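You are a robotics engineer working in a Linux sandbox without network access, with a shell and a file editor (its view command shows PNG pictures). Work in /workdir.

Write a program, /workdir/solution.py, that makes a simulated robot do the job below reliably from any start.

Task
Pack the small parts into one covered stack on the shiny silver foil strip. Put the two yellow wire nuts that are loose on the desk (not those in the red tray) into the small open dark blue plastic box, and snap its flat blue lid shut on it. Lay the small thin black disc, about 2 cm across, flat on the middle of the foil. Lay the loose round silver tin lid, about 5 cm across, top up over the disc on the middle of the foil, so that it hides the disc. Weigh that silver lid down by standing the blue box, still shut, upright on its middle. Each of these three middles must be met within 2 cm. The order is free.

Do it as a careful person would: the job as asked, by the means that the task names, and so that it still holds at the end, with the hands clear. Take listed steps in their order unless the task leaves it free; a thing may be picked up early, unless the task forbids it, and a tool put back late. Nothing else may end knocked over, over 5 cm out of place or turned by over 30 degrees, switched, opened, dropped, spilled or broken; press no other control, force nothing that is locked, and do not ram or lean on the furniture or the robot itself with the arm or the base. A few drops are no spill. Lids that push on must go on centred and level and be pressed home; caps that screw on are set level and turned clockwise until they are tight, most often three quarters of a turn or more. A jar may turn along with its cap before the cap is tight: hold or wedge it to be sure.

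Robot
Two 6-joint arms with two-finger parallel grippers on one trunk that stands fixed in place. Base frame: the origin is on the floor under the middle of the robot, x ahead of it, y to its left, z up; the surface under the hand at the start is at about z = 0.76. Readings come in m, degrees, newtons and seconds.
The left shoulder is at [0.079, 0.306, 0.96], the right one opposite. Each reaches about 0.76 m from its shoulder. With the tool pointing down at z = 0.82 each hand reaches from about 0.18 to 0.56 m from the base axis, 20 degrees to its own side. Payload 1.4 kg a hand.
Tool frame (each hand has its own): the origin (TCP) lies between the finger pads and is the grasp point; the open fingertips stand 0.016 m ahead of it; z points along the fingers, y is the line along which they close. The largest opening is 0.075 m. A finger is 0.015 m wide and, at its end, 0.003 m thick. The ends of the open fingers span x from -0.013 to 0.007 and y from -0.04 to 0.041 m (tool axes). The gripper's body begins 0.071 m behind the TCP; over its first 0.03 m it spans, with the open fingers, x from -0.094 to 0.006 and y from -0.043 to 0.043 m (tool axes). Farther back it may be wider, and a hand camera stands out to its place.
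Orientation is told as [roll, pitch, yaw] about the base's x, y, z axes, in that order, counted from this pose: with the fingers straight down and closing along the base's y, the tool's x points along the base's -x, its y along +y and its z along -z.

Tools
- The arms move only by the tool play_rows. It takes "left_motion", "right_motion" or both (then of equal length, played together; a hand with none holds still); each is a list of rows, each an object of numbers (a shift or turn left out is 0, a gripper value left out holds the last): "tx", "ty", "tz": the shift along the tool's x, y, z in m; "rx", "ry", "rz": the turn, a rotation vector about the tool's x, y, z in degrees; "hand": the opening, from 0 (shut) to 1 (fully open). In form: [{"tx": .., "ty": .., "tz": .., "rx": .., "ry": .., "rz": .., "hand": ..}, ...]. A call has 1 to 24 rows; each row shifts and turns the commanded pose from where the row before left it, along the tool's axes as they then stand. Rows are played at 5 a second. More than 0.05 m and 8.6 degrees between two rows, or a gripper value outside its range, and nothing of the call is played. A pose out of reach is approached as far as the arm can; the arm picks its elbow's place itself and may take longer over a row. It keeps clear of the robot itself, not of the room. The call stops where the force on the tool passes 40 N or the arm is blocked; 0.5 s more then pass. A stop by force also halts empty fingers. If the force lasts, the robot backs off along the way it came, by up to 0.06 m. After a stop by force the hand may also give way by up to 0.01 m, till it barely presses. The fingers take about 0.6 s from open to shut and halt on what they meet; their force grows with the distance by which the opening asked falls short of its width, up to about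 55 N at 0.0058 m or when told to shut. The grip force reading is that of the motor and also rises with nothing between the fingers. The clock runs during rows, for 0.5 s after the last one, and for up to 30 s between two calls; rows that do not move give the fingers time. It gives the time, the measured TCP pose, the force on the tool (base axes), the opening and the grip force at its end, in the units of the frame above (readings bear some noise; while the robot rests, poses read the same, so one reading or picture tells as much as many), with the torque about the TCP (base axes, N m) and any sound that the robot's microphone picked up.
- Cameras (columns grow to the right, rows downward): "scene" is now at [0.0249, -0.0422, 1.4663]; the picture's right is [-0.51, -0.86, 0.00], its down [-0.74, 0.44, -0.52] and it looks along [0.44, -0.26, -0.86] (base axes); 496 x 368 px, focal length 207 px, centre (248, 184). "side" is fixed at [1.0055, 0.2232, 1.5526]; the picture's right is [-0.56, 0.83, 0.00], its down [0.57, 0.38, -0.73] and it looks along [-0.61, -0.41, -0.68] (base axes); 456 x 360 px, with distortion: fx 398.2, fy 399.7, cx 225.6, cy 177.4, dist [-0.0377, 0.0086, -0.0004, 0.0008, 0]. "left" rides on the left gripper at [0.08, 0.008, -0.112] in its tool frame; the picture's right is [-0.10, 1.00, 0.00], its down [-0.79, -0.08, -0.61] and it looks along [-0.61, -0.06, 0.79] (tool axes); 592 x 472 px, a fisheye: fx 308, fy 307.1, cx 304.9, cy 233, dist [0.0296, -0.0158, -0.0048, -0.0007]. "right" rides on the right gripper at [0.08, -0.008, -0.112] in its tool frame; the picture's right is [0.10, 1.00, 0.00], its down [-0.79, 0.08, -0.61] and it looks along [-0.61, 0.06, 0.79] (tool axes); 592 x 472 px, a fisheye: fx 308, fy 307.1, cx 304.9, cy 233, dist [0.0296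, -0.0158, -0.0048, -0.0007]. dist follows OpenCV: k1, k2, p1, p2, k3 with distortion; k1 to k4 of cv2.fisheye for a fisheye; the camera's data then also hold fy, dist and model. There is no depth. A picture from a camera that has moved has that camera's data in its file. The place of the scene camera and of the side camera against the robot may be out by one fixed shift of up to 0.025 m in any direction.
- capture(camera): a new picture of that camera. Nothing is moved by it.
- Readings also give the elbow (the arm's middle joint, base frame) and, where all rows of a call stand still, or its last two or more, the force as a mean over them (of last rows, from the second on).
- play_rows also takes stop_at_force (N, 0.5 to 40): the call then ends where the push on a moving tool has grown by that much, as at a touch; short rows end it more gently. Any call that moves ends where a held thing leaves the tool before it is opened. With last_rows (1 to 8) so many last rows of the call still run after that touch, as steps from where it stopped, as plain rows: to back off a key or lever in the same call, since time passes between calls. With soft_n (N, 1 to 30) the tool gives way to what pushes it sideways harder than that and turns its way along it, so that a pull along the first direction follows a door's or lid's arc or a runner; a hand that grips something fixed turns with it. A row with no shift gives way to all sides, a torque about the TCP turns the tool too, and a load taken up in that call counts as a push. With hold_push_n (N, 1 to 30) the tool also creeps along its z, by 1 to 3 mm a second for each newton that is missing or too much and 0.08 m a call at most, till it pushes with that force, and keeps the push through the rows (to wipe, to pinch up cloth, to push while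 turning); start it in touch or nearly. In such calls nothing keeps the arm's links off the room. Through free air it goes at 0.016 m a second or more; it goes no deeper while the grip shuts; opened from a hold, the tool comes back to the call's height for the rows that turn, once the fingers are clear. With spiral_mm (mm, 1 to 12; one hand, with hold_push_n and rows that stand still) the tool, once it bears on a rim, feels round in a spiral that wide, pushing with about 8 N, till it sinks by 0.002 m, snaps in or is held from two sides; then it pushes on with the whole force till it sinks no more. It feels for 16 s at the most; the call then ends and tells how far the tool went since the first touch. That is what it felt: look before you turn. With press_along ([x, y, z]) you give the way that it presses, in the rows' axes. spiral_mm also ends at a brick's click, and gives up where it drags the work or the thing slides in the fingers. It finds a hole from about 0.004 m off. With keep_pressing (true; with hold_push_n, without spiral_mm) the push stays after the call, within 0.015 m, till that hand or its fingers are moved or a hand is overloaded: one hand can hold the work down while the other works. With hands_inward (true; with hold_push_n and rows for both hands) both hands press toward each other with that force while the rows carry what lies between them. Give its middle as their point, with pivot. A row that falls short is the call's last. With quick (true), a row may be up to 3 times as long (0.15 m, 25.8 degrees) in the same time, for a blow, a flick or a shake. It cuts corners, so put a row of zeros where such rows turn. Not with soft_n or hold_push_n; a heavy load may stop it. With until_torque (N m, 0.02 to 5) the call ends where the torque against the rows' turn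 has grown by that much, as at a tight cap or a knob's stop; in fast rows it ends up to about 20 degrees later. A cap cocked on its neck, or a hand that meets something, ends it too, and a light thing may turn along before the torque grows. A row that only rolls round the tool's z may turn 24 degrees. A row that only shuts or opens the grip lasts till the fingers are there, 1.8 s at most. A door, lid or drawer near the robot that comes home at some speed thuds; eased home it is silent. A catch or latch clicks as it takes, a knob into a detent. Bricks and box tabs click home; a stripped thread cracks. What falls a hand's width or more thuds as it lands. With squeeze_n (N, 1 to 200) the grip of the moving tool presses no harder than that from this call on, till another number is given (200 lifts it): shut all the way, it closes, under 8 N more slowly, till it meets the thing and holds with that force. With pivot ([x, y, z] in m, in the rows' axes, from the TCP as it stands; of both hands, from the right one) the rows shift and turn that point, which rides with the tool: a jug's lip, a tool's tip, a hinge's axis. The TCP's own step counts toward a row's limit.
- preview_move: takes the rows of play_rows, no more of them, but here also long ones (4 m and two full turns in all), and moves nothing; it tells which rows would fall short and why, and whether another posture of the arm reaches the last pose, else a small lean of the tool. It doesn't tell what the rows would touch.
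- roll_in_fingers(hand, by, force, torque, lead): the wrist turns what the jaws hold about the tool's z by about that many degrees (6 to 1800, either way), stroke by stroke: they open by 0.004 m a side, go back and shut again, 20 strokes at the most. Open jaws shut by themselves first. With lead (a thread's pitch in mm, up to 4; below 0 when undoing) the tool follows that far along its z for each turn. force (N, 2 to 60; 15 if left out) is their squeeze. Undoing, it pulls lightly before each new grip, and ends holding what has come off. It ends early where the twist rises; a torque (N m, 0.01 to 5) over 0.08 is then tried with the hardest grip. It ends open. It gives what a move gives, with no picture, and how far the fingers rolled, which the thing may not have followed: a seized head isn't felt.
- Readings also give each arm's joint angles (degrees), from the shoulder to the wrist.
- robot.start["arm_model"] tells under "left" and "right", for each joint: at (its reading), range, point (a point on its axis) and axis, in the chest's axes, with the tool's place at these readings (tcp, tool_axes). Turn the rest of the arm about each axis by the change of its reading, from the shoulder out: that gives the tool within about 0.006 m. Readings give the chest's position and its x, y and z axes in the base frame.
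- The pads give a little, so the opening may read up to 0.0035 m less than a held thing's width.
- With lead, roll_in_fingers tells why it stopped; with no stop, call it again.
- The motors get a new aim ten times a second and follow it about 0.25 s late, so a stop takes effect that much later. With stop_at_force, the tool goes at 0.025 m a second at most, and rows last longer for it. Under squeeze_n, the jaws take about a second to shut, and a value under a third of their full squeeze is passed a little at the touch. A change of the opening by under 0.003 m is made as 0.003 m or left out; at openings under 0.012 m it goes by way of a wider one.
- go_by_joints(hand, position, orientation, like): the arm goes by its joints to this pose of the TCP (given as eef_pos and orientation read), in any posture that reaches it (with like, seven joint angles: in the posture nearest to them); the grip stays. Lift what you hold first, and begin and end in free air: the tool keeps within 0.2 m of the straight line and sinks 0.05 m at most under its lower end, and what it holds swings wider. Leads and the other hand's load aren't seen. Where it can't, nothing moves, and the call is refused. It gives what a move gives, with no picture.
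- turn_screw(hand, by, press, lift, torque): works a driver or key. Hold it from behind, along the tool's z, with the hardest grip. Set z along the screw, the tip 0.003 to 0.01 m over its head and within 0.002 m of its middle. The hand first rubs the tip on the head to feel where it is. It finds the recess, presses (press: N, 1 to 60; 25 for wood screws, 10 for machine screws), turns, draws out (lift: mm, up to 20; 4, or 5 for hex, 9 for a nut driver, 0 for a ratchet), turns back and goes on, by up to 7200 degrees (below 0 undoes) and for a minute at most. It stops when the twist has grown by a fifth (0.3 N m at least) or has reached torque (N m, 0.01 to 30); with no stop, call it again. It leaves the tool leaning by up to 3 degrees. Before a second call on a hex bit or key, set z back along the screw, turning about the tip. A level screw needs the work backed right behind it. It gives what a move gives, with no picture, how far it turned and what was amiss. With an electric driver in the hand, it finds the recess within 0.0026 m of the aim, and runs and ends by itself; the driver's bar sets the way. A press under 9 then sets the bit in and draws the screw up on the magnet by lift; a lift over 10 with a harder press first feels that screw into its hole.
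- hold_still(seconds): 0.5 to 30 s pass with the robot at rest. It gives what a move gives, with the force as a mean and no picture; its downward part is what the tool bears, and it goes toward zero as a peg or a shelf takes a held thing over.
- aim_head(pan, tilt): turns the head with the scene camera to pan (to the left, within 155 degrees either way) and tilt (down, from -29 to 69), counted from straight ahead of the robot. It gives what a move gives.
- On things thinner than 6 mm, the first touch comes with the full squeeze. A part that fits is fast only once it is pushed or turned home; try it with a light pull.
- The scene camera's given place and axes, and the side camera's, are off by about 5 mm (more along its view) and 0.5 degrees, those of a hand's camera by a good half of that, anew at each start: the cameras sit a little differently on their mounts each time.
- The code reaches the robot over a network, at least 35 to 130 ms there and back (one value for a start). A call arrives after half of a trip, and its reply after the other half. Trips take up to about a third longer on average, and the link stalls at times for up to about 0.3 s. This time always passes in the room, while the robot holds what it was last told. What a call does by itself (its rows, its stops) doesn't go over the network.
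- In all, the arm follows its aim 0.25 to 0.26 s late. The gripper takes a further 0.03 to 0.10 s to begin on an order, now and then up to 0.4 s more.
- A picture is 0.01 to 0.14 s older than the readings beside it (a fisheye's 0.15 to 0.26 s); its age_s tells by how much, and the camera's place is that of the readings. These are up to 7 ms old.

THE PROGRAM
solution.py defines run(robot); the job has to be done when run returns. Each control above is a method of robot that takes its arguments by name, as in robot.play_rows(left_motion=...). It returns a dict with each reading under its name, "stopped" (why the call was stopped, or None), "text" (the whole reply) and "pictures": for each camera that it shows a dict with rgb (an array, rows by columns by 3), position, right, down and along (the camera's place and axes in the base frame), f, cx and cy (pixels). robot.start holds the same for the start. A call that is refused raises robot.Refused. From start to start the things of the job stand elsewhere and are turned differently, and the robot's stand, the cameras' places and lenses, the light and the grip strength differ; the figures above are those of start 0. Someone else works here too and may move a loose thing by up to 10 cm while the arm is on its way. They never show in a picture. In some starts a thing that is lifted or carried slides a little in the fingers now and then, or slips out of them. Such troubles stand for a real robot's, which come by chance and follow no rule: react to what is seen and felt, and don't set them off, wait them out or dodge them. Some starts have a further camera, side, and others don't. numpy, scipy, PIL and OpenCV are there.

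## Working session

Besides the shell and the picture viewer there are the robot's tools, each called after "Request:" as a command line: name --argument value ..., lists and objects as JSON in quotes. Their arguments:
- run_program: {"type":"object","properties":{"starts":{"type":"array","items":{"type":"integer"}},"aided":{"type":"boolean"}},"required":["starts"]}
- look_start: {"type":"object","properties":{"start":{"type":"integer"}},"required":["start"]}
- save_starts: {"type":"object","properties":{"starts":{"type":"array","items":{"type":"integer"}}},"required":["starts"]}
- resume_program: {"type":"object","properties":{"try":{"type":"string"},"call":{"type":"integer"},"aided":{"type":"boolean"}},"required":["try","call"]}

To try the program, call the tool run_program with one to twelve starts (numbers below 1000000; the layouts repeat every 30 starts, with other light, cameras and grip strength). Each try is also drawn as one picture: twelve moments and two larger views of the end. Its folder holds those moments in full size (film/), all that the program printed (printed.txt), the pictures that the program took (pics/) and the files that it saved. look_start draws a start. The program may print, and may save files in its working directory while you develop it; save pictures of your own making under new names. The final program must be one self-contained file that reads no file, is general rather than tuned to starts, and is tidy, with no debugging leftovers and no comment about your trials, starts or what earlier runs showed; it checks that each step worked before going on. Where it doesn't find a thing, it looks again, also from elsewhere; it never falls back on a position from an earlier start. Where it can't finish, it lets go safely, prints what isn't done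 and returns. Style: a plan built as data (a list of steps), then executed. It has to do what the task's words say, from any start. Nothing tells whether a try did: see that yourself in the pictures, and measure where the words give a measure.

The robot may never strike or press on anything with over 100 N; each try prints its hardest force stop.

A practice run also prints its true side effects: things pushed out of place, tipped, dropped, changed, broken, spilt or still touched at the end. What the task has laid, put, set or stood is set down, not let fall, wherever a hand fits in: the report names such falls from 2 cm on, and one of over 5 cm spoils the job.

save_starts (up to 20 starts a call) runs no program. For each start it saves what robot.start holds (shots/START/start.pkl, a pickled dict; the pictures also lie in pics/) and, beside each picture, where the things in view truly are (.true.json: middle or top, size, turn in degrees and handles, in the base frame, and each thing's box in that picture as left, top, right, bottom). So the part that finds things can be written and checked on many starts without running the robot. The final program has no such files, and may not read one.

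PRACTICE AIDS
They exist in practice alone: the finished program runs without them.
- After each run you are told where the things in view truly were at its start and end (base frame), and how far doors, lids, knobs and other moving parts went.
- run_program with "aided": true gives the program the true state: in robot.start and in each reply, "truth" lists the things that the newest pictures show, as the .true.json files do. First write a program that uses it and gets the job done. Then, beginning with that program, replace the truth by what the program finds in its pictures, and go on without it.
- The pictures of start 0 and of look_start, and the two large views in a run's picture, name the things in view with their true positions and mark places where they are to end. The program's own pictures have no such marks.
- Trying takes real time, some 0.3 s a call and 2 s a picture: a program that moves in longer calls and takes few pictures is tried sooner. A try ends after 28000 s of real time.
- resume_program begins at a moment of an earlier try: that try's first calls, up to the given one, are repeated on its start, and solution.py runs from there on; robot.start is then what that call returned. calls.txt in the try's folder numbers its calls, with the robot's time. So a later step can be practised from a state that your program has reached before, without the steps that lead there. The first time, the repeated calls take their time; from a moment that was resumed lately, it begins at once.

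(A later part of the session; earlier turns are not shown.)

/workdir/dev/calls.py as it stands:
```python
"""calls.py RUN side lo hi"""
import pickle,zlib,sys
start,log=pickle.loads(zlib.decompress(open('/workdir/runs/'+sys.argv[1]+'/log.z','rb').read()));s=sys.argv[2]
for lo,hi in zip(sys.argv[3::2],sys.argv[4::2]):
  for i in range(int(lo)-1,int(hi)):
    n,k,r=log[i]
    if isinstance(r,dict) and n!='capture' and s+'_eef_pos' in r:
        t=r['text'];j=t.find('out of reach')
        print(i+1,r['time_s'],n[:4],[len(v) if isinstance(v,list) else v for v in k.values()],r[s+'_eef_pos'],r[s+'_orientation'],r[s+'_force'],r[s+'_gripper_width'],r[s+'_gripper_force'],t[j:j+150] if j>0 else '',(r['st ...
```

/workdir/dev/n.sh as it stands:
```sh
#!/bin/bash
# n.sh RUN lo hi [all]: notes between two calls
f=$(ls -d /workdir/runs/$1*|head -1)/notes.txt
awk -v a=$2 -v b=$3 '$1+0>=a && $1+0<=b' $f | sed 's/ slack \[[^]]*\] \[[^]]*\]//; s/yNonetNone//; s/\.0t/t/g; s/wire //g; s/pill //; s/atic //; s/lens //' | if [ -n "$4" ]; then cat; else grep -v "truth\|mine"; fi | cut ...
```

Request:
run_program --starts '[0,29,13,17,24,25]' --aided true

```text
start 0: the program ran to its end; ended at 609 s after 432 calls; force stops 2, the hardest at 203 N; side effects: none; picture: runs/033_start0/film.png
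truly, at the start (base frame, m): yellow wire nut middle [0.392, 0.072, 0.769], turned -41.0 degrees; blue pill box middle [0.376, -0.158, 0.781], turned -135.0 degrees; yellow wire nut middle [0.291, -0.127, 0.769], turned -74.0 degrees; lens cap middle [0.326, -0.078, 0.763], turned -115.0 degrees; antistatic bag middle [0.208, -0.123, 0.767], its own corners [[0.245, -0.056, 0.761], [0.144, -0.163, 0.76], [0.171, -0.188, 0.771], [0.271, -0.083, 0.774]], 100% lying open; wide screw tin lid middle [0.29, -0.021, 0.765], turned -135.0 degrees; blue pill box lid middle [0.24, -0.212, 0.763], turned -135.0 degrees; extension cord middle [0.314, -0.408, 0.766]; screw bag middle [0.413, -0.287, 0.765], its own corners [[0.37, -0.264, 0.765], [0.389, -0.33, 0.764], [0.453, -0.31, 0.765], [0.434, -0.246, 0.766]], 100% lying open; mounting screw middle [0.41, -0.3, 0.762], turned -27.0 degrees; mounting screw middle [0.413, -0.29, 0.763], turned -32.0 degrees; mounting screw middle [0.417, -0.28, 0.763], turned -39.0 degrees; long screwdriver middle [0.427, -0.385, 0.771], turned 22.0 degrees; clamp strap middle [0.467, -0.313, 0.785], slid to 0.0001 (shut 0.002, open 0.0); white dimmer knob middle [0.508, -0.259, 0.814], turned to -0.0 degrees (shut 0.0, open 300.0); wire stripper middle [0.421, -0.422, 0.765], turned 23.0 degrees
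truly, at the end (base frame, m): yellow wire nut middle [0.392, 0.072, 0.769], turned -41.0 degrees; blue pill box middle [0.376, -0.158, 0.781], turned -135.0 degrees; yellow wire nut middle [0.291, -0.127, 0.769], turned -74.0 degrees; lens cap middle [0.211, -0.14, 0.763], turned -3.0 degrees; antistatic bag middle [0.199, -0.119, 0.766], its own corners [[0.241, -0.056, 0.774], [0.134, -0.158, 0.775], [0.165, -0.181, 0.768], [0.265, -0.085, 0.765]], 100% lying open; wide screw tin lid middle [0.319, -0.021, 0.765], turned -53.0 degrees; extension cord middle [0.314, -0.408, 0.766]; long screwdriver middle [0.427, -0.385, 0.771], turned 22.0 degrees; extension cord middle [0.189, -0.476, 0.764]; wire stripper middle [0.421, -0.422, 0.765], turned 23.0 degrees; wire stripper handle middle [0.408, -0.449, 0.765], turned to 0.0 degrees (shut 0.0, open 18.0); spinner wheel middle [0.408, -0.501, 0.767], turned to -0.0 degrees (shut 0.0, open 360.0); fidget spinner middle [0.408, -0.501, 0.767], turned -31.0 degrees; screw bag middle [0.413, -0.287, 0.765], its own corners [[0.37, -0.264, 0.765], [0.389, -0.33, 0.764], [0.453, -0.31, 0.765], [0.434, -0.246, 0.766]], 100% lying open; blue wire spool middle [0.407, -0.551, 0.78], turned -135.0 degrees; cord label card middle [0.361, -0.564, 0.76], its own corners [[0.361, -0.515, 0.76], [0.311, -0.558, 0.76], [0.36, -0.614, 0.76], [0.41, -0.57, 0.76]], 100% lying open
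truly, parts that move: clamp strap slides from 2 (shut) to 0 (open) mm: 0.1 at the start, 0.1 to 0.1 on the way, 0.1 at the end; white dimmer knob turns from 0 (shut) to 300 (open) degrees: -0 at the start, -0 to -0 on the way, -0 at the end; wire stripper handle turns from 0 (shut) to 18 (open) degrees: 0 at the start, 0 to 0 on the way, 0 at the end; spinner wheel turns from 0 (shut) to 360 (open) degrees: -0 at the start, -0 to -0 on the way, -0 at the end; second plate screw turns from 1080 (shut) to 0 (open) degrees: 1080 at the start, 1080 to 1080 on the way, 1080 at the end; first plate screw turns from 1080 (shut) to 0 (open) degrees: 1080 at the start, 1080 to 1080 on the way, 1080 at the end; near clamp screw turns from 720 (shut) to 0 (open) degrees: 0 at the start, 0 to 0 on the way, 0 at the end; far clamp screw turns from 720 (shut) to 0 (open) degrees: 0 at the start, 0 to 0 on the way, 0 at the end
Setback: the tin lid has moved
Setback: the right arm was stopped: stopped in row 3 (right hand): the force on the tool passed its limit at 40 N (the readings are from after the stop); the commanded pose is now the measured one
Setback: the tin lid is not where it was
Setback: the tin lid has moved

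start 29: the program ran to its end; ended at 760 s after 539 calls; force stops 2, the hardest at 72 N; side effects: none; picture: runs/033_start29/film.png
truly, at the start (base frame, m): yellow wire nut middle [0.571, 0.047, 0.769], turned -92.0 degrees; blue pill box middle [0.31, -0.078, 0.781], turned -135.0 degrees; yellow wire nut middle [0.452, 0.011, 0.769], turned -127.0 degrees; lens cap middle [0.323, -0.158, 0.763], turned -40.0 degrees; antistatic bag middle [0.208, -0.123, 0.767], its own corners [[0.245, -0.056, 0.761], [0.144, -0.163, 0.76], [0.171, -0.188, 0.771], [0.271, -0.083, 0.774]], 100% lying open; wide screw tin lid middle [0.29, -0.021, 0.765], turned -135.0 degrees; blue pill box lid middle [0.24, -0.212, 0.763], turned -135.0 degrees; screw bag middle [0.413, -0.287, 0.765], its own corners [[0.37, -0.264, 0.765], [0.389, -0.33, 0.764], [0.453, -0.31, 0.765], [0.434, -0.246, 0.766]], 100% lying open; extension cord middle [0.314, -0.408, 0.766]; long screwdriver middle [0.427, -0.385, 0.771], turned 22.0 degrees; clamp strap middle [0.467, -0.313, 0.785], slid to 0.0001 (shut 0.002, open 0.0); white dimmer knob middle [0.508, -0.259, 0.814], turned to -0.0 degrees (shut 0.0, open 300.0); white dimmer middle [0.508, -0.259, 0.793], turned -127.0 degrees; wire stripper middle [0.421, -0.422, 0.765], turned 23.0 degrees; white metal box middle [0.503, -0.265, 0.78], turned -127.0 degrees; wire stripper handle middle [0.408, -0.449, 0.765], turned to 0.0 degrees (shut 0.0, open 18.0)
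truly, at the end (base frame, m): yellow wire nut middle [0.571, 0.047, 0.769], turned -92.0 degrees; blue pill box middle [0.31, -0.078, 0.781], turned -135.0 degrees; yellow wire nut middle [0.452, 0.011, 0.769], turned -127.0 degrees; lens cap middle [0.173, -0.114, 0.763], turned -4.0 degrees; antistatic bag middle [0.2, -0.13, 0.764], its own corners [[0.222, -0.062, 0.765], [0.139, -0.173, 0.763], [0.171, -0.196, 0.765], [0.254, -0.083, 0.773]], 100% lying open; wide screw tin lid middle [0.208, -0.181, 0.765], turned -74.0 degrees; extension cord middle [0.314, -0.408, 0.766]; long screwdriver middle [0.427, -0.385, 0.771], turned 22.0 degrees; extension cord middle [0.189, -0.476, 0.764]; wire stripper middle [0.421, -0.422, 0.765], turned 23.0 degrees; wire stripper handle middle [0.408, -0.449, 0.765], turned to 0.0 degrees (shut 0.0, open 18.0); spinner wheel middle [0.408, -0.501, 0.767], turned to -0.0 degrees (shut 0.0, open 360.0); fidget spinner middle [0.408, -0.501, 0.767], turned -31.0 degrees; mounting screw middle [0.41, -0.3, 0.762], turned -27.0 degrees; screw bag middle [0.413, -0.287, 0.765], its own corners [[0.37, -0.264, 0.765], [0.389, -0.33, 0.764], [0.453, -0.31, 0.765], [0.434, -0.246, 0.766]], 100% lying open; mounting screw middle [0.413, -0.29, 0.763], turned -32.0 degrees
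truly, parts that move: clamp strap slides from 2 (shut) to 0 (open) mm: 0.1 at the start, 0.1 to 0.1 on the way, 0.1 at the end; white dimmer knob turns from 0 (shut) to 300 (open) degrees: -0 at the start, -0 to -0 on the way, -0 at the end; wire stripper handle turns from 0 (shut) to 18 (open) degrees: 0 at the start, 0 to 0 on the way, 0 at the end; spinner wheel turns from 0 (shut) to 360 (open) degrees: -0 at the start, -0 to -0 on the way, -0 at the end; second plate screw turns from 1080 (shut) to 0 (open) degrees: 1080 at the start, 1080 to 1080 on the way, 1080 at the end; first plate screw turns from 1080 (shut) to 0 (open) degrees: 1080 at the start, 1080 to 1080 on the way, 1080 at the end; near clamp screw turns from 720 (shut) to 0 (open) degrees: 0 at the start, 0 to 0 on the way, 0 at the end; far clamp screw turns from 720 (shut) to 0 (open) degrees: 0 at the start, 0 to 0 on the way, 0 at the end
Setback: the black disc is not where it was
Setback: the right arm was stopped: stopped in row 6 (right hand): the force on the tool passed its limit at 40 N (the readings are from after the stop); the commanded pose is now the measured one
Setback: the black disc is not where it was
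Setback: the black disc is not where it was
Setback: the tin lid is not where it was
Setback: the black disc is not where it was
Setback: the fingers missed the black disc

start 13: the program ran to its end; ended at 1209 s after 822 calls; force stops 1, the hardest at 40 N; side effects: none; picture: runs/033_start13/film.png
truly, at the start (base frame, m): yellow wire nut middle [0.421, 0.11, 0.769], turned 53.0 degrees; blue pill box middle [0.317, -0.071, 0.781], turned -135.0 degrees; yellow wire nut middle [0.334, 0.004, 0.769], turned 61.0 degrees; lens cap middle [0.431, -0.003, 0.763], turned 141.0 degrees; antistatic bag middle [0.208, -0.123, 0.767], its own corners [[0.245, -0.056, 0.761], [0.144, -0.163, 0.76], [0.171, -0.188, 0.771], [0.271, -0.083, 0.774]], 100% lying open; wide screw tin lid middle [0.29, -0.021, 0.765], turned -135.0 degrees; screw bag middle [0.413, -0.287, 0.765], its own corners [[0.37, -0.264, 0.765], [0.389, -0.33, 0.764], [0.453, -0.31, 0.765], [0.434, -0.246, 0.766]], 100% lying open; mounting screw middle [0.413, -0.29, 0.763], turned -32.0 degrees; mounting screw middle [0.417, -0.28, 0.763], turned -39.0 degrees; blue pill box lid middle [0.24, -0.212, 0.763], turned -135.0 degrees; white dimmer knob middle [0.508, -0.259, 0.814], turned to -0.0 degrees (shut 0.0, open 300.0); clamp strap middle [0.467, -0.313, 0.785], slid to 0.0001 (shut 0.002, open 0.0); long screwdriver middle [0.428, -0.385, 0.771], turned 22.0 degrees; white dimmer middle [0.508, -0.259, 0.793], turned -127.0 degrees; extension cord middle [0.314, -0.408, 0.766]; white metal box middle [0.503, -0.265, 0.78], turned -127.0 degrees
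truly, at the end (base frame, m): yellow wire nut middle [0.421, 0.11, 0.769], turned 53.0 degrees; blue pill box middle [0.314, -0.073, 0.781], turned -134.0 degrees; yellow wire nut middle [0.334, 0.004, 0.769], turned 61.0 degrees; lens cap middle [0.237, -0.05, 0.763], turned -55.0 degrees; antistatic bag middle [0.192, -0.132, 0.767], its own corners [[0.232, -0.072, 0.76], [0.122, -0.157, 0.763], [0.144, -0.187, 0.774], [0.259, -0.099, 0.767]], 96% lying open; wide screw tin lid middle [0.236, -0.049, 0.765], turned -127.0 degrees; extension cord middle [0.314, -0.408, 0.766]; extension cord middle [0.189, -0.476, 0.764]; long screwdriver middle [0.428, -0.385, 0.771], turned 22.0 degrees; wire stripper middle [0.421, -0.422, 0.765], turned 23.0 degrees; wire stripper handle middle [0.408, -0.449, 0.765], turned to 0.0 degrees (shut 0.0, open 18.0); spinner wheel middle [0.408, -0.501, 0.767], turned to -0.0 degrees (shut 0.0, open 360.0); fidget spinner middle [0.408, -0.501, 0.767], turned -31.0 degrees; extension cord socket middle [0.176, -0.591, 0.772], turned -25.0 degrees; cord label card middle [0.361, -0.564, 0.76], its own corners [[0.361, -0.515, 0.76], [0.312, -0.558, 0.76], [0.36, -0.614, 0.76], [0.41, -0.57, 0.76]], 100% lying open; blue wire spool middle [0.407, -0.551, 0.78], turned -135.0 degrees
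truly, parts that move: white dimmer knob turns from 0 (shut) to 300 (open) degrees: -0 at the start, -0 to -0 on the way, -0 at the end; clamp strap slides from 2 (shut) to 0 (open) mm: 0.1 at the start, 0.1 to 0.1 on the way, 0.1 at the end; wire stripper handle turns from 0 (shut) to 18 (open) degrees: 0 at the start, 0 to 0 on the way, 0 at the end; spinner wheel turns from 0 (shut) to 360 (open) degrees: -0 at the start, -0 to -0 on the way, -0 at the end; second plate screw turns from 1080 (shut) to 0 (open) degrees: 1080 at the start, 1080 to 1080 on the way, 1080 at the end; first plate screw turns from 1080 (shut) to 0 (open) degrees: 1080 at the start, 1080 to 1080 on the way, 1080 at the end; near clamp screw turns from 720 (shut) to 0 (open) degrees: 0 at the start, 0 to 0 on the way, 0 at the end; far clamp screw turns from 720 (shut) to 0 (open) degrees: 0 at the start, 0 to 0 on the way, 0 at the end
Setback: the left arm was stopped: stopped in row 6 (left hand): the force on the tool passed its limit at 40 N (the readings are from after the stop); the commanded pose is now the measured one
Setback: the black disc is not where it was
Setback: the foil is not where it was
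Setback: the black disc is not where it was
Setback: the black disc is not where it was
Setback: the black disc is not where it was
Setback: the black disc is not where it was
Setback: the tin lid is not where it was
Setback: the foil is not where it was
Setback: the foil was not found
Setback: the foil was not found
Setback: the foil was not found
Setback: the foil was not found
Setback: the foil was not found
Setback: the foil was not found
Setback: the foil was not found
Setback: the foil was not found
Setback: the foil was not found
Setback: the foil was not found
Setback: the foil was not found
Setback: the foil was not found
Setback: the foil was not found
Setback: the foil was not found
Setback: the foil was not found
Setback: the foil was not found
Setback: the foil was not found

start 17: the program ran to its end; ended at 965 s after 710 calls; force stops 0; side effects: none; picture: runs/033_start17/film.png
truly, at the start (base frame, m): yellow wire nut middle [0.409, -0.131, 0.769], turned 133.0 degrees; blue pill box middle [0.32, -0.101, 0.781], turned -135.0 degrees; yellow wire nut middle [0.433, -0.088, 0.769], turned 37.0 degrees; lens cap middle [0.328, 0.033, 0.763], turned -25.0 degrees; antistatic bag middle [0.208, -0.123, 0.767], its own corners [[0.245, -0.056, 0.761], [0.144, -0.163, 0.76], [0.171, -0.188, 0.771], [0.271, -0.083, 0.774]], 100% lying open; wide screw tin lid middle [0.29, -0.021, 0.765], turned -135.0 degrees; blue pill box lid middle [0.24, -0.212, 0.763], turned -135.0 degrees; screw bag middle [0.413, -0.287, 0.765], its own corners [[0.37, -0.264, 0.765], [0.389, -0.33, 0.764], [0.453, -0.31, 0.765], [0.434, -0.246, 0.766]], 100% lying open; mounting screw middle [0.41, -0.299, 0.762], turned -27.0 degrees; extension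 cord middle [0.314, -0.408, 0.766]; clamp strap middle [0.467, -0.313, 0.785], slid to 0.0001 (shut 0.002, open 0.0); white dimmer knob middle [0.508, -0.259, 0.814], turned to -0.0 degrees (shut 0.0, open 300.0); long screwdriver middle [0.428, -0.385, 0.771], turned 22.0 degrees; white dimmer middle [0.508, -0.259, 0.793], turned -127.0 degrees; white metal box middle [0.503, -0.265, 0.78], turned -127.0 degrees; wire stripper middle [0.421, -0.422, 0.765], turned 23.0 degrees
truly, at the end (base frame, m): yellow wire nut middle [0.409, -0.131, 0.769], turned 133.0 degrees; blue pill box middle [0.32, -0.101, 0.781], turned -135.0 degrees; yellow wire nut middle [0.433, -0.088, 0.769], turned 37.0 degrees; lens cap middle [0.229, -0.128, 0.763], turned -129.0 degrees; antistatic bag middle [0.207, -0.119, 0.767], its own corners [[0.221, -0.052, 0.772], [0.15, -0.157, 0.78], [0.178, -0.183, 0.77], [0.256, -0.068, 0.763]], 91% lying open; wide screw tin lid middle [0.359, 0.0, 0.765], turned -1.0 degrees; extension cord middle [0.314, -0.408, 0.766]; long screwdriver middle [0.428, -0.385, 0.771], turned 22.0 degrees; extension cord middle [0.189, -0.476, 0.764]; wire stripper middle [0.421, -0.422, 0.765], turned 23.0 degrees; wire stripper handle middle [0.408, -0.449, 0.765], turned to 0.0 degrees (shut 0.0, open 18.0); spinner wheel middle [0.408, -0.501, 0.767], turned to -0.0 degrees (shut 0.0, open 360.0); fidget spinner middle [0.408, -0.501, 0.767], turned -31.0 degrees; screw bag middle [0.413, -0.287, 0.765], its own corners [[0.37, -0.264, 0.765], [0.389, -0.33, 0.764], [0.453, -0.31, 0.765], [0.434, -0.246, 0.766]], 100% lying open; blue pill box lid middle [0.24, -0.212, 0.763], turned -135.0 degrees; blue wire spool middle [0.407, -0.551, 0.78], turned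 -135.0 degrees
truly, parts that move: clamp strap slides from 2 (shut) to 0 (open) mm: 0.1 at the start, 0.1 to 0.1 on the way, 0.1 at the end; white dimmer knob turns from 0 (shut) to 300 (open) degrees: -0 at the start, -0 to -0 on the way, -0 at the end; wire stripper handle turns from 0 (shut) to 18 (open) degrees: 0 at the start, 0 to 0 on the way, 0 at the end; spinner wheel turns from 0 (shut) to 360 (open) degrees: -0 at the start, -0 to -0 on the way, -0 at the end; second plate screw turns from 1080 (shut) to 0 (open) degrees: 1080 at the start, 1080 to 1080 on the way, 1080 at the end; first plate screw turns from 1080 (shut) to 0 (open) degrees: 1080 at the start, 1080 to 1080 on the way, 1080 at the end; near clamp screw turns from 720 (shut) to 0 (open) degrees: 0 at the start, 0 to 0 on the way, 0 at the end; far clamp screw turns from 720 (shut) to 0 (open) degrees: 0 at the start, 0 to 0 on the way, 0 at the end
Setback: the tin lid has moved
Setback: the black disc is not where it was
Setback: the left arm was stopped: stopped in row 4 (left hand): the held thing left the tool; the commanded pose is now the measured one
Setback: the black disc is not where it was
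Setback: the tin lid is not where it was
Setback: the black disc is not where it was

start 24: the program ran to its end; ended at 1139 s after 847 calls; force stops 1, the hardest at 40 N; side effects: none; picture: runs/033_start24/film.png
truly, at the start (base frame, m): yellow wire nut middle [0.239, 0.171, 0.769], turned -32.0 degrees; blue pill box middle [0.318, -0.041, 0.781], turned -90.0 degrees; yellow wire nut middle [0.362, 0.017, 0.769], turned 45.0 degrees; lens cap middle [0.285, 0.116, 0.763], turned -78.0 degrees; antistatic bag middle [0.234, -0.14, 0.767], its own corners [[0.213, -0.066, 0.761], [0.217, -0.214, 0.76], [0.254, -0.212, 0.771], [0.25, -0.067, 0.774]], 100% lying open; wide screw tin lid middle [0.22, -0.01, 0.765], turned -90.0 degrees; blue pill box lid middle [0.32, -0.18, 0.763], turned -90.0 degrees; screw bag middle [0.495, -0.111, 0.765], its own corners [[0.448, -0.125, 0.765], [0.509, -0.158, 0.764], [0.54, -0.099, 0.765], [0.481, -0.067, 0.766]], 100% lying open; mounting screw middle [0.502, -0.122, 0.762], turned 18.0 degrees; black patch cable middle [0.433, 0.291, 0.763]; wide screw tin middle [0.311, 0.372, 0.779], turned -109.0 degrees; white dimmer knob middle [0.542, -0.024, 0.814], turned to -0.0 degrees (shut 0.0, open 300.0); white dimmer middle [0.542, -0.024, 0.793], turned -82.0 degrees; loyalty card middle [0.474, 0.064, 0.76], turned -101.0 degrees; desk display middle [0.516, 0.245, 0.81], turned -34.0 degrees; clamp strap middle [0.552, -0.091, 0.785], slid to 0.0001 (shut 0.002, open 0.0)
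truly, at the end (base frame, m): yellow wire nut middle [0.239, 0.171, 0.769], turned -32.0 degrees; blue pill box middle [0.318, -0.041, 0.781], turned -90.0 degrees; yellow wire nut middle [0.362, 0.017, 0.769], turned 45.0 degrees; lens cap middle [0.248, -0.144, 0.764], turned 158.0 degrees; antistatic bag middle [0.242, -0.159, 0.765], its own corners [[0.275, -0.09, 0.767], [0.179, -0.202, 0.771], [0.21, -0.226, 0.77], [0.303, -0.117, 0.765]], 100% lying open; wide screw tin lid middle [0.3, 0.05, 0.765], turned -145.0 degrees; narrow screw tin lid middle [0.25, 0.45, 0.793], turned -90.0 degrees; narrow screw tin middle [0.25, 0.45, 0.777], turned -90.0 degrees; wide screw tin middle [0.311, 0.372, 0.779], turned -109.0 degrees; extension cord middle [0.47, -0.403, 0.764]; black patch cable middle [0.433, 0.291, 0.763]; patch cable plug middle [0.441, 0.525, 0.763], turned 165.0 degrees; blue pill box lid middle [0.32, -0.18, 0.763], turned -90.0 degrees; extension cord middle [0.51, -0.266, 0.766]; extension cord socket middle [0.542, -0.493, 0.772], turned 20.0 degrees; desk display middle [0.516, 0.245, 0.81], turned -34.0 degrees
truly, parts that move: white dimmer knob turns from 0 (shut) to 300 (open) degrees: -0 at the start, -0 to -0 on the way, -0 at the end; clamp strap slides from 2 (shut) to 0 (open) mm: 0.1 at the start, 0.1 to 0.1 on the way, 0.1 at the end; second plate screw turns from 1080 (shut) to 0 (open) degrees: 1080 at the start, 1080 to 1080 on the way, 1080 at the end; near clamp screw turns from 720 (shut) to 0 (open) degrees: 0 at the start, 0 to 0 on the way, 0 at the end; first plate screw turns from 1080 (shut) to 0 (open) degrees: 1080 at the start, 1080 to 1080 on the way, 1080 at the end
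Setback: the black disc is not where it was
Setback: the right arm was stopped: stopped in row 4 (right hand): the held thing left the tool; the commanded pose is now the measured one
Setback: the black disc is not where it was
Setback: the tin lid is not where it was
Setback: the black disc is not where it was
Setback: the right arm was stopped: stopped in row 4 (right hand): the force on the tool passed its limit at 40 N (the readings are from after the stop); the commanded pose is now the measured one
Setback: the right arm was stopped: stopped in row 4 (right hand): the held thing left the tool; the commanded pose is now the measured one
Setback: the black disc is not where it was

start 25: the program ran to its end; ended at 844 s after 659 calls; force stops 4, the hardest at 40 N; side effects: none; picture: runs/033_start25/film.png
truly, at the start (base frame, m): yellow wire nut middle [0.326, 0.087, 0.769], turned -168.0 degrees; blue pill box middle [0.361, -0.063, 0.781], turned -90.0 degrees; yellow wire nut middle [0.297, 0.113, 0.769], turned -122.0 degrees; lens cap middle [0.251, 0.101, 0.763], turned 106.0 degrees; antistatic bag middle [0.234, -0.14, 0.767], its own corners [[0.213, -0.066, 0.761], [0.217, -0.214, 0.76], [0.254, -0.212, 0.771], [0.25, -0.067, 0.774]], 100% lying open; wide screw tin lid middle [0.22, -0.01, 0.765], turned -90.0 degrees; blue pill box lid middle [0.32, -0.18, 0.763], turned -90.0 degrees; loyalty card middle [0.474, 0.064, 0.76], turned -101.0 degrees; screw bag middle [0.495, -0.111, 0.765], its own corners [[0.448, -0.125, 0.765], [0.509, -0.158, 0.764], [0.54, -0.099, 0.765], [0.481, -0.067, 0.766]], 100% lying open; mounting screw middle [0.497, -0.113, 0.763], turned 13.0 degrees; mounting screw middle [0.502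, -0.122, 0.762], turned 18.0 degrees; wide screw tin middle [0.359, 0.323, 0.779], turned -178.0 degrees; plastic vial middle [0.513, 0.158, 0.764], turned -86.0 degrees; white dimmer knob middle [0.542, -0.024, 0.814], turned to -0.0 degrees (shut 0.0, open 300.0); black patch cable middle [0.433, 0.291, 0.763]; desk display middle [0.516, 0.245, 0.81], turned -34.0 degrees
truly, at the end (base frame, m): yellow wire nut middle [0.326, 0.087, 0.769], turned -168.0 degrees; blue pill box middle [0.361, -0.063, 0.781], turned -90.0 degrees; yellow wire nut middle [0.297, 0.113, 0.769], turned -122.0 degrees; lens cap middle [0.231, -0.132, 0.765], turned 56.0 degrees; antistatic bag middle [0.23, -0.138, 0.764], its own corners [[0.253, -0.068, 0.766], [0.172, -0.185, 0.763], [0.205, -0.206, 0.768], [0.285, -0.091, 0.767]], 100% lying open; wide screw tin lid middle [0.3, 0.018, 0.765], turned -55.0 degrees; narrow screw tin lid middle [0.25, 0.45, 0.793], turned -90.0 degrees; narrow screw tin middle [0.25, 0.45, 0.777], turned -90.0 degrees; wide screw tin middle [0.359, 0.323, 0.779], turned -178.0 degrees; extension cord middle [0.47, -0.403, 0.764]; black patch cable middle [0.433, 0.291, 0.763]; patch cable plug middle [0.441, 0.525, 0.763], turned 165.0 degrees; blue pill box lid middle [0.32, -0.18, 0.763], turned -90.0 degrees; extension cord middle [0.51, -0.266, 0.766]; desk display middle [0.516, 0.245, 0.81], turned -34.0 degrees; extension cord socket middle [0.542, -0.494, 0.772], turned 20.0 degrees
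truly, parts that move: white dimmer knob turns from 0 (shut) to 300 (open) degrees: -0 at the start, -0 to -0 on the way, -0 at the end; clamp strap slides from 2 (shut) to 0 (open) mm: 0.1 at the start, 0.1 to 0.1 on the way, 0.1 at the end; second plate screw turns from 1080 (shut) to 0 (open) degrees: 1080 at the start, 1080 to 1080 on the way, 1080 at the end; near clamp screw turns from 720 (shut) to 0 (open) degrees: 0 at the start, 0 to 0 on the way, 0 at the end; first plate screw turns from 1080 (shut) to 0 (open) degrees: 1080 at the start, 1080 to 1080 on the way, 1080 at the end
Setback: the right arm was stopped: stopped in row 4 (right hand): the force on the tool passed its limit at 40 N (the readings are from after the stop); the commanded pose is now the measured one
Setback: the right arm was stopped: stopped in row 3 (right hand): the force on the tool passed its limit at 40 N (the readings are from after the stop); the commanded pose is now the measured one
```

```bash
cd /workdir; for s in 0 29 13 24 25; do echo == $s; grep -n -B7 "force on the tool passed" runs/033_start$s/notes.txt | grep -v "truth\|mine\|PRINT" | sed 's/ slack \[[^]]*\] \[[^]]*\]//' | cut -c1-150; done
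```

```text
== 0
114- 214 PLAN tin lid OnDesk ('right', '[211 -123 762][15 0]', 0.051, 1.2)
115- 217 look right [240 -115 820][15 0] lid:0.97 lid:0.78 second:0.99 foil:0.98
118- 221 lowered err [-0.7 -0.6 -0.5] [-0.07 -0.14] F [-1.9, -3.0, 2.2]
119- 222 grip 0 -> 0.0494
120- 223 release [320 -20 760][45 -0] 0.0
121: 224 !! play_rows stopped in row 3 (right hand): the force on the tool passed its limit at 40 N (the readings are from after the stop); the comman
123: 225 !! play_rows stopped in row 3 (right hand): the force on the tool passed its limit at 203 N (the readings are from after the stop); the comma
== 29
157- 265 release [206 -122 764][13 0] 1.2
158- 269 look right [232 -117 797][13 0] lid:0.9 disc:0.96
161- 270 release [206 -122 764][13 0] 1.2
162- 272 lowered err [1.5 0.8 -0.8] [-0.21 -0.29] F [0.0, -0.4, 1.7]
163- 273 grip 0.059 -> 0.0593
164: 274 !! play_rows stopped in row 6 (right hand): the force on the tool passed its limit at 40 N (the readings are from after the stop); the comman
--
354- 520 look right [196 -127 823][15 -36] lid:0.72 lid:0.93 disc:0.96
357- 525 lowered err [3.4 1.6 1.7] [-0.47 -0.44] F [2.5, -1.0, 0.1]
358- 526 grip 0 -> 0.0
359: 527 !! play_rows stopped in row 1 (right hand): the force on the tool passed its limit at 72 N (the readings are from after the stop); the comman
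== 13
35- 108 release [211 -115 762][15 0] 1.5
36- 112 look left [241 -109 798][15 0] lid:0.9 disc:0.96
39- 113 release [211 -115 762][15 0] 1.5
40- 118 lowered err [-0.4 -0.8 1.1] [-0.28 -0.12] F [-1.8, 2.0, 2.2]
41- 119 grip 0.059 -> 0.0594
42: 120 !! play_rows stopped in row 6 (left hand): the force on the tool passed its limit at 40 N (the readings are from after the stop); the commande
== 24
493- 728 PLAN tin lid OnDesk ('right', '[236 -167 762][45 0]', 0.051, 0.0)
494- 731 look right [236 -167 820][45 0] lid:0.91 lid:0.8 foil:0.95
497- 733 lowered err [-1.4 -0.1 -0.4] [-0.01 -0.15] F [0.3, 0.4, 1.3]
498- 734 grip 0 -> 0.0496
499- 735 release [300 36 758][90 -1] 8.1
500: 736 !! play_rows stopped in row 4 (right hand): the force on the tool passed its limit at 40 N (the readings are from after the stop); the comman
== 25
46- 122 PLAN tin lid OnDesk ('right', '[238 -138 762][45 0]', 0.051, 1.0)
47- 125 look right [238 -138 820][45 0] lid:0.89 lid:0.72 foil:0.96
50- 127 lowered err [0.2 -0.4 0.2] [-0.14 -0.17] F [1.3, 0.0, 2.8]
51- 128 grip 0 -> 0.0492
52- 129 release [300 19 761][60 -0] 0.1
53: 130 !! play_rows stopped in row 4 (right hand): the force on the tool passed its limit at 40 N (the readings are from after the stop); the command
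--
173- 301 PLAN tin lid OnDesk ('right', '[232 -123 762][45 0]', 0.051, 1.0)
174- 304 look right [233 -123 820][45 0] lid:0.89 lid:0.71 foil:0.89
177- 308 lowered err [1.2 0.4 0.3] [-0.11 0.40] F [0.8, -0.7, 2.7]
178- 309 grip 0 -> 0.0499
179- 310 release [299 19 760][30 -0] 1.8
180: 311 !! play_rows stopped in row 3 (right hand): the force on the tool passed its limit at 40 N (the readings are from after the stop); the comman
--
268- 434 grip 0.071 -> 0.0711
269- 436 PLAN tin lid OnDesk ('right', '[234 -123 762][45 0]', 0.051, 1.0)
270- 439 look right [234 -123 820][45 0] lid:0.9 lid:0.74 foil:0.8
273- 441 lowered err [-0.6 0.7 0.2] [0.17 -0.21] F [0.9, -0.1, 1.8]
274: 442 !! play_rows stopped in row 1 (right hand): the force on the tool passed its limit at 40 N (the readings are from after the stop); the comman
--
362- 569 grip 0.071 -> 0.0708
363- 571 PLAN tin lid OnDesk ('right', '[229 -125 762][30 0]', 0.051, 1.1)
364- 574 look right [229 -125 820][30 0] lid:0.91 lid:0.76 foil:0.79
367- 576 lowered err [-0.7 0.6 0.3] [0.29 0.04] F [-2.2, -1.5, 3.4]
368: 577 !! play_rows stopped in row 1 (right hand): the force on the tool passed its limit at 40 N (the readings are from after the stop); the comman
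```

```bash
cd /workdir/dev; python3 calls.py 033_start0 right 219 229; echo; python3 calls.py 033_start29 right 271 278 523 530; echo; python3 calls.py 033_start13 left 116 124; echo;  python3 calls.py 033_start25 right 126 134 440 445; cd ..; dev/n.sh 033_start0 217 232 a
```

```text
219 301.1 play [7] [0.2077, -0.1242, 0.7834] [0.5, 0.6, 19.3] [-0.4, -1.2, 5.4] 0.071 0.1   
220 302.1 play [2] [0.2083, -0.1244, 0.7811] [0.6, 0.8, 19.0] [-2.9, -2.4, 3.1] 0.071 0.1   
221 303.2 play [2] [0.2073, -0.1244, 0.7784] [0.4, 1.2, 19.1] [-1.9, -3.0, 2.2] 0.071 0.1   
222 305.7 play [1, 20] [0.2075, -0.1249, 0.778] [0.1, 1.2, 19.1] [0.1, -1.9, 2.2] 0.0494 16.2   
224 307.1 play [4] [0.2069, -0.1259, 0.7794] [-0.1, 1.4, 19.1] [1.7, 1.5, 0.2] 0.0491 15.9  stopped in row 3 (ri 
225 308.4 play [3] [0.2066, -0.1287, 0.7832] [-0.8, 1.9, 19.0] [0.9, 1.7, -1.8] 0.0486 16.8  stopped in row 3 (ri 
226 309.2 go_b ['right', 3, 3, 7] [0.2067, -0.1287, 0.7831] [-0.8, 1.9, 18.9] [-0.3, -0.9, 0.6] 0.0486 16.2   
227 310.7 play [4] [0.208, -0.128, 0.8134] [0.7, 1.0, 18.9] [-0.8, -0.4, -2.5] 0.0486 16.2   
229 313.6 play [10] [0.3176, -0.022, 0.7876] [1.0, 0.6, 49.1] [1.2, 0.5, 0.9] 0.0486 15.8   

271 356.2 play [3] [0.2044, -0.1197, 0.8135] [-0.7, -0.6, 11.3] [2.1, 1.5, -0.5] 0.0491 17.8   
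272 358.6 play [9] [0.2028, -0.1183, 0.7793] [-0.8, -0.4, 11.5] [0.0, -0.4, 1.7] 0.0491 17.2   
273 359.6 play [1] [0.2026, -0.1182, 0.7792] [-0.8, -0.4, 11.4] [1.0, -0.5, 0.9] 0.0593 0.1   
274 361.4 play [6] [0.1995, -0.1228, 0.7996] [-1.9, 1.1, 11.6] [1.0, 0.5, 0.8] 0.0593 0.0  stopped in row 6 (ri 
275 362.6 play [3] [0.1945, -0.1295, 0.8349] [-2.9, 2.6, 11.5] [-0.3, 1.0, -3.2] 0.0593 0.0   
276 363.4 go_b ['right', 3, 3, 7] [0.1944, -0.1293, 0.8346] [-2.9, 2.5, 11.6] [0.6, 0.4, -0.2] 0.0593 0.0   
277 365.3 play [1] [0.1945, -0.1293, 0.8346] [-2.9, 2.5, 11.6] [0.4, -0.2, 0.3] 0.071 0.0   
523 701.9 play [2] [0.1909, -0.1274, 0.7806] [-1.6, 35.7, -46.8] [-1.3, -2.1, 4.7] 0.0417 0.0   
524 702.8 play [2] [0.1899, -0.127, 0.7801] [-1.7, 35.8, -47.0] [4.0, -1.5, -0.4] 0.0417 0.0   
525 703.8 play [2] [0.1881, -0.1269, 0.7799] [-1.9, 35.7, -46.8] [2.5, -1.0, 0.1] 0.0417 0.1   
526 707.0 play [1, 15.0] [0.1871, -0.1286, 0.7779] [-1.6, 35.1, -45.8] [-1.0, -0.9, -0.2] 0.0 38.8   
527 708.1 play [1] [0.1874, -0.1275, 0.7791] [-1.7, 35.5, -46.4] [1.4, 0.0, 0.5] 0.0386 0.0  stopped in row 1 (ri 
528 709.8 play [6] [0.2039, -0.1289, 0.8368] [-1.7, 35.9, -46.6] [-0.6, 1.9, -2.0] 0.0359 0.0   
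529 710.8 play [1] [0.2041, -0.1289, 0.8368] [-1.8, 35.9, -46.6] [-1.2, 0.6, -1.0] 0.0749 0.1   
530 714.8 play [17] [0.2464, -0.1131, 0.8869] [-0.5, -0.1, 22.9] [2.0, 1.3, 0.0] 0.0749 0.1   

116 168.0 play [2] [0.1996, -0.1282, 0.7849] [-2.2, 3.8, 15.6] [-2.0, 0.2, 1.7] 0.0492 19.5   
117 169.0 play [2] [0.1996, -0.1282, 0.7849] [-2.2, 3.8, 15.6] [-1.4, 0.4, 1.7] 0.0492 18.9   
118 170.0 play [2] [0.1994, -0.1283, 0.7845] [-2.3, 4.1, 15.2] [-1.8, 2.0, 2.2] 0.0492 19.3   
119 171.0 play [1] [0.1994, -0.1285, 0.7845] [-2.4, 4.1, 15.2] [-1.5, 1.3, 2.4] 0.0594 0.1   
120 172.7 play [6] [0.1963, -0.1224, 0.7946] [-0.4, 4.5, 15.4] [-1.4, 3.9, -0.9] 0.0594 0.1  stopped in row 6 (le 
121 173.9 play [3] [0.1981, -0.1188, 0.828] [0.7, 4.7, 15.7] [0.8, -2.4, -2.3] 0.0594 0.1   
122 174.7 go_b ['left', 3, 3, 7] [0.1974, -0.1193, 0.8273] [0.7, 4.7, 15.7] [-1.4, 1.2, 0.2] 0.0594 0.1   
123 175.7 play [2] [0.1976, -0.1178, 0.84] [-1.4, 4.9, 15.6] [-2.5, 1.8, -1.4] 0.0594 0.0   
124 177.8 play [1] [0.1973, -0.118, 0.8403] [-1.5, 5.0, 15.6] [-1.1, 0.7, -2.6] 0.0713 0.0   

126 184.0 play [2] [0.239, -0.1579, 0.8388] [0.1, 5.3, 44.8] [0.7, 0.3, -0.4] 0.0713 0.1   
127 186.0 play [7] [0.2381, -0.1574, 0.7814] [0.1, 5.7, 45.0] [1.3, 0.0, 2.8] 0.0713 0.1   
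128 188.1 play [1, 20] [0.2384, -0.1588, 0.7808] [-0.3, 5.8, 45.4] [2.5, 1.7, 0.9] 0.0492 19.9   
130 189.8 play [4] [0.2361, -0.1613, 0.7898] [-0.1, 6.5, 45.4] [-1.3, -0.1, 1.1] 0.049 18.3  stopped in row 4 (ri 
131 191.0 play [3] [0.2332, -0.164, 0.8246] [0.0, 7.5, 45.5] [-0.3, -0.6, -4.5] 0.049 18.0   
132 191.8 go_b ['right', 3, 3, 7] [0.2339, -0.1645, 0.8243] [-0.1, 7.4, 45.4] [-0.6, -0.5, 0.5] 0.049 18.9   
134 194.9 play [11] [0.3045, -0.002, 0.7925] [0.7, 5.4, 59.9] [-3.0, -4.9, 0.8] 0.049 18.6   
440 562.3 play [2] [0.2363, -0.1429, 0.8386] [-0.2, 5.1, 44.9] [2.0, 2.0, -1.3] 0.0711 0.0   
441 564.4 play [7] [0.2347, -0.1431, 0.781] [-0.2, 5.7, 45.1] [0.9, -0.1, 1.8] 0.0711 0.0   
442 566.3 play [1, 20] [0.2333, -0.1457, 0.7798] [-0.4, 6.1, 45.0] [0.0, 0.7, 0.1] 0.0495 19.5  stopped in row 1 (ri 
444 568.0 play [4] [0.2364, -0.1431, 0.8167] [-0.2, 5.0, 44.9] [-0.9, 0.8, -1.8] 0.0495 20.6   
445 570.6 play [10] [0.3006, -0.0028, 0.793] [-1.7, 5.5, 30.1] [-3.3, -3.9, 0.9] 0.0495 20.0   
 217 look right [240 -115 820][15 0] lid:0.97 lid:0.78 second:0.99 foil:0.98
 217      truth nut[392 72 769]y-41t0 box[376 -158 781]y-135t0 nut[291 -127 769]y-74t0 cap[211 -126 764]y-72t1 bag[207 -118 762]  tin lid[210 -124 765]y-170t1  box lid[240 -212 763]y-135t0
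 217      mine  lid[240.0 -210.6 760.0]y44.6 lid[211.0 -122.5 761.0]y8.2 nut[291.3 -126.6 760.0]y0.0 foil[205.5 -116.5 760.0]y43.5 
 221 lowered err [-0.7 -0.6 -0.5] [-0.07 -0.14] F [-1.9, -3.0, 2.2]
 222 grip 0 -> 0.0494
 223 release [320 -20 760][45 -0] 0.0
 224 !! play_rows stopped in row 3 (right hand): the force on the tool passed its limit at 40 N (the readings are from after the stop); the commanded pose is now the measured one None
 224 PRINT Setback: the right arm was stopped: stopped in row 3 (right hand): the force on the tool passed its limit at 40 N (the readings are from after the stop); the commanded pose is now the measured one
 225 !! play_rows stopped in row 3 (right hand): the force on the tool passed its limit at 203 N (the readings are from after the stop); the commanded pose is now the measured one None
 228 release [320 -20 760][45 -0] 0.0
 231 grip 0.059 -> 0.0585
```

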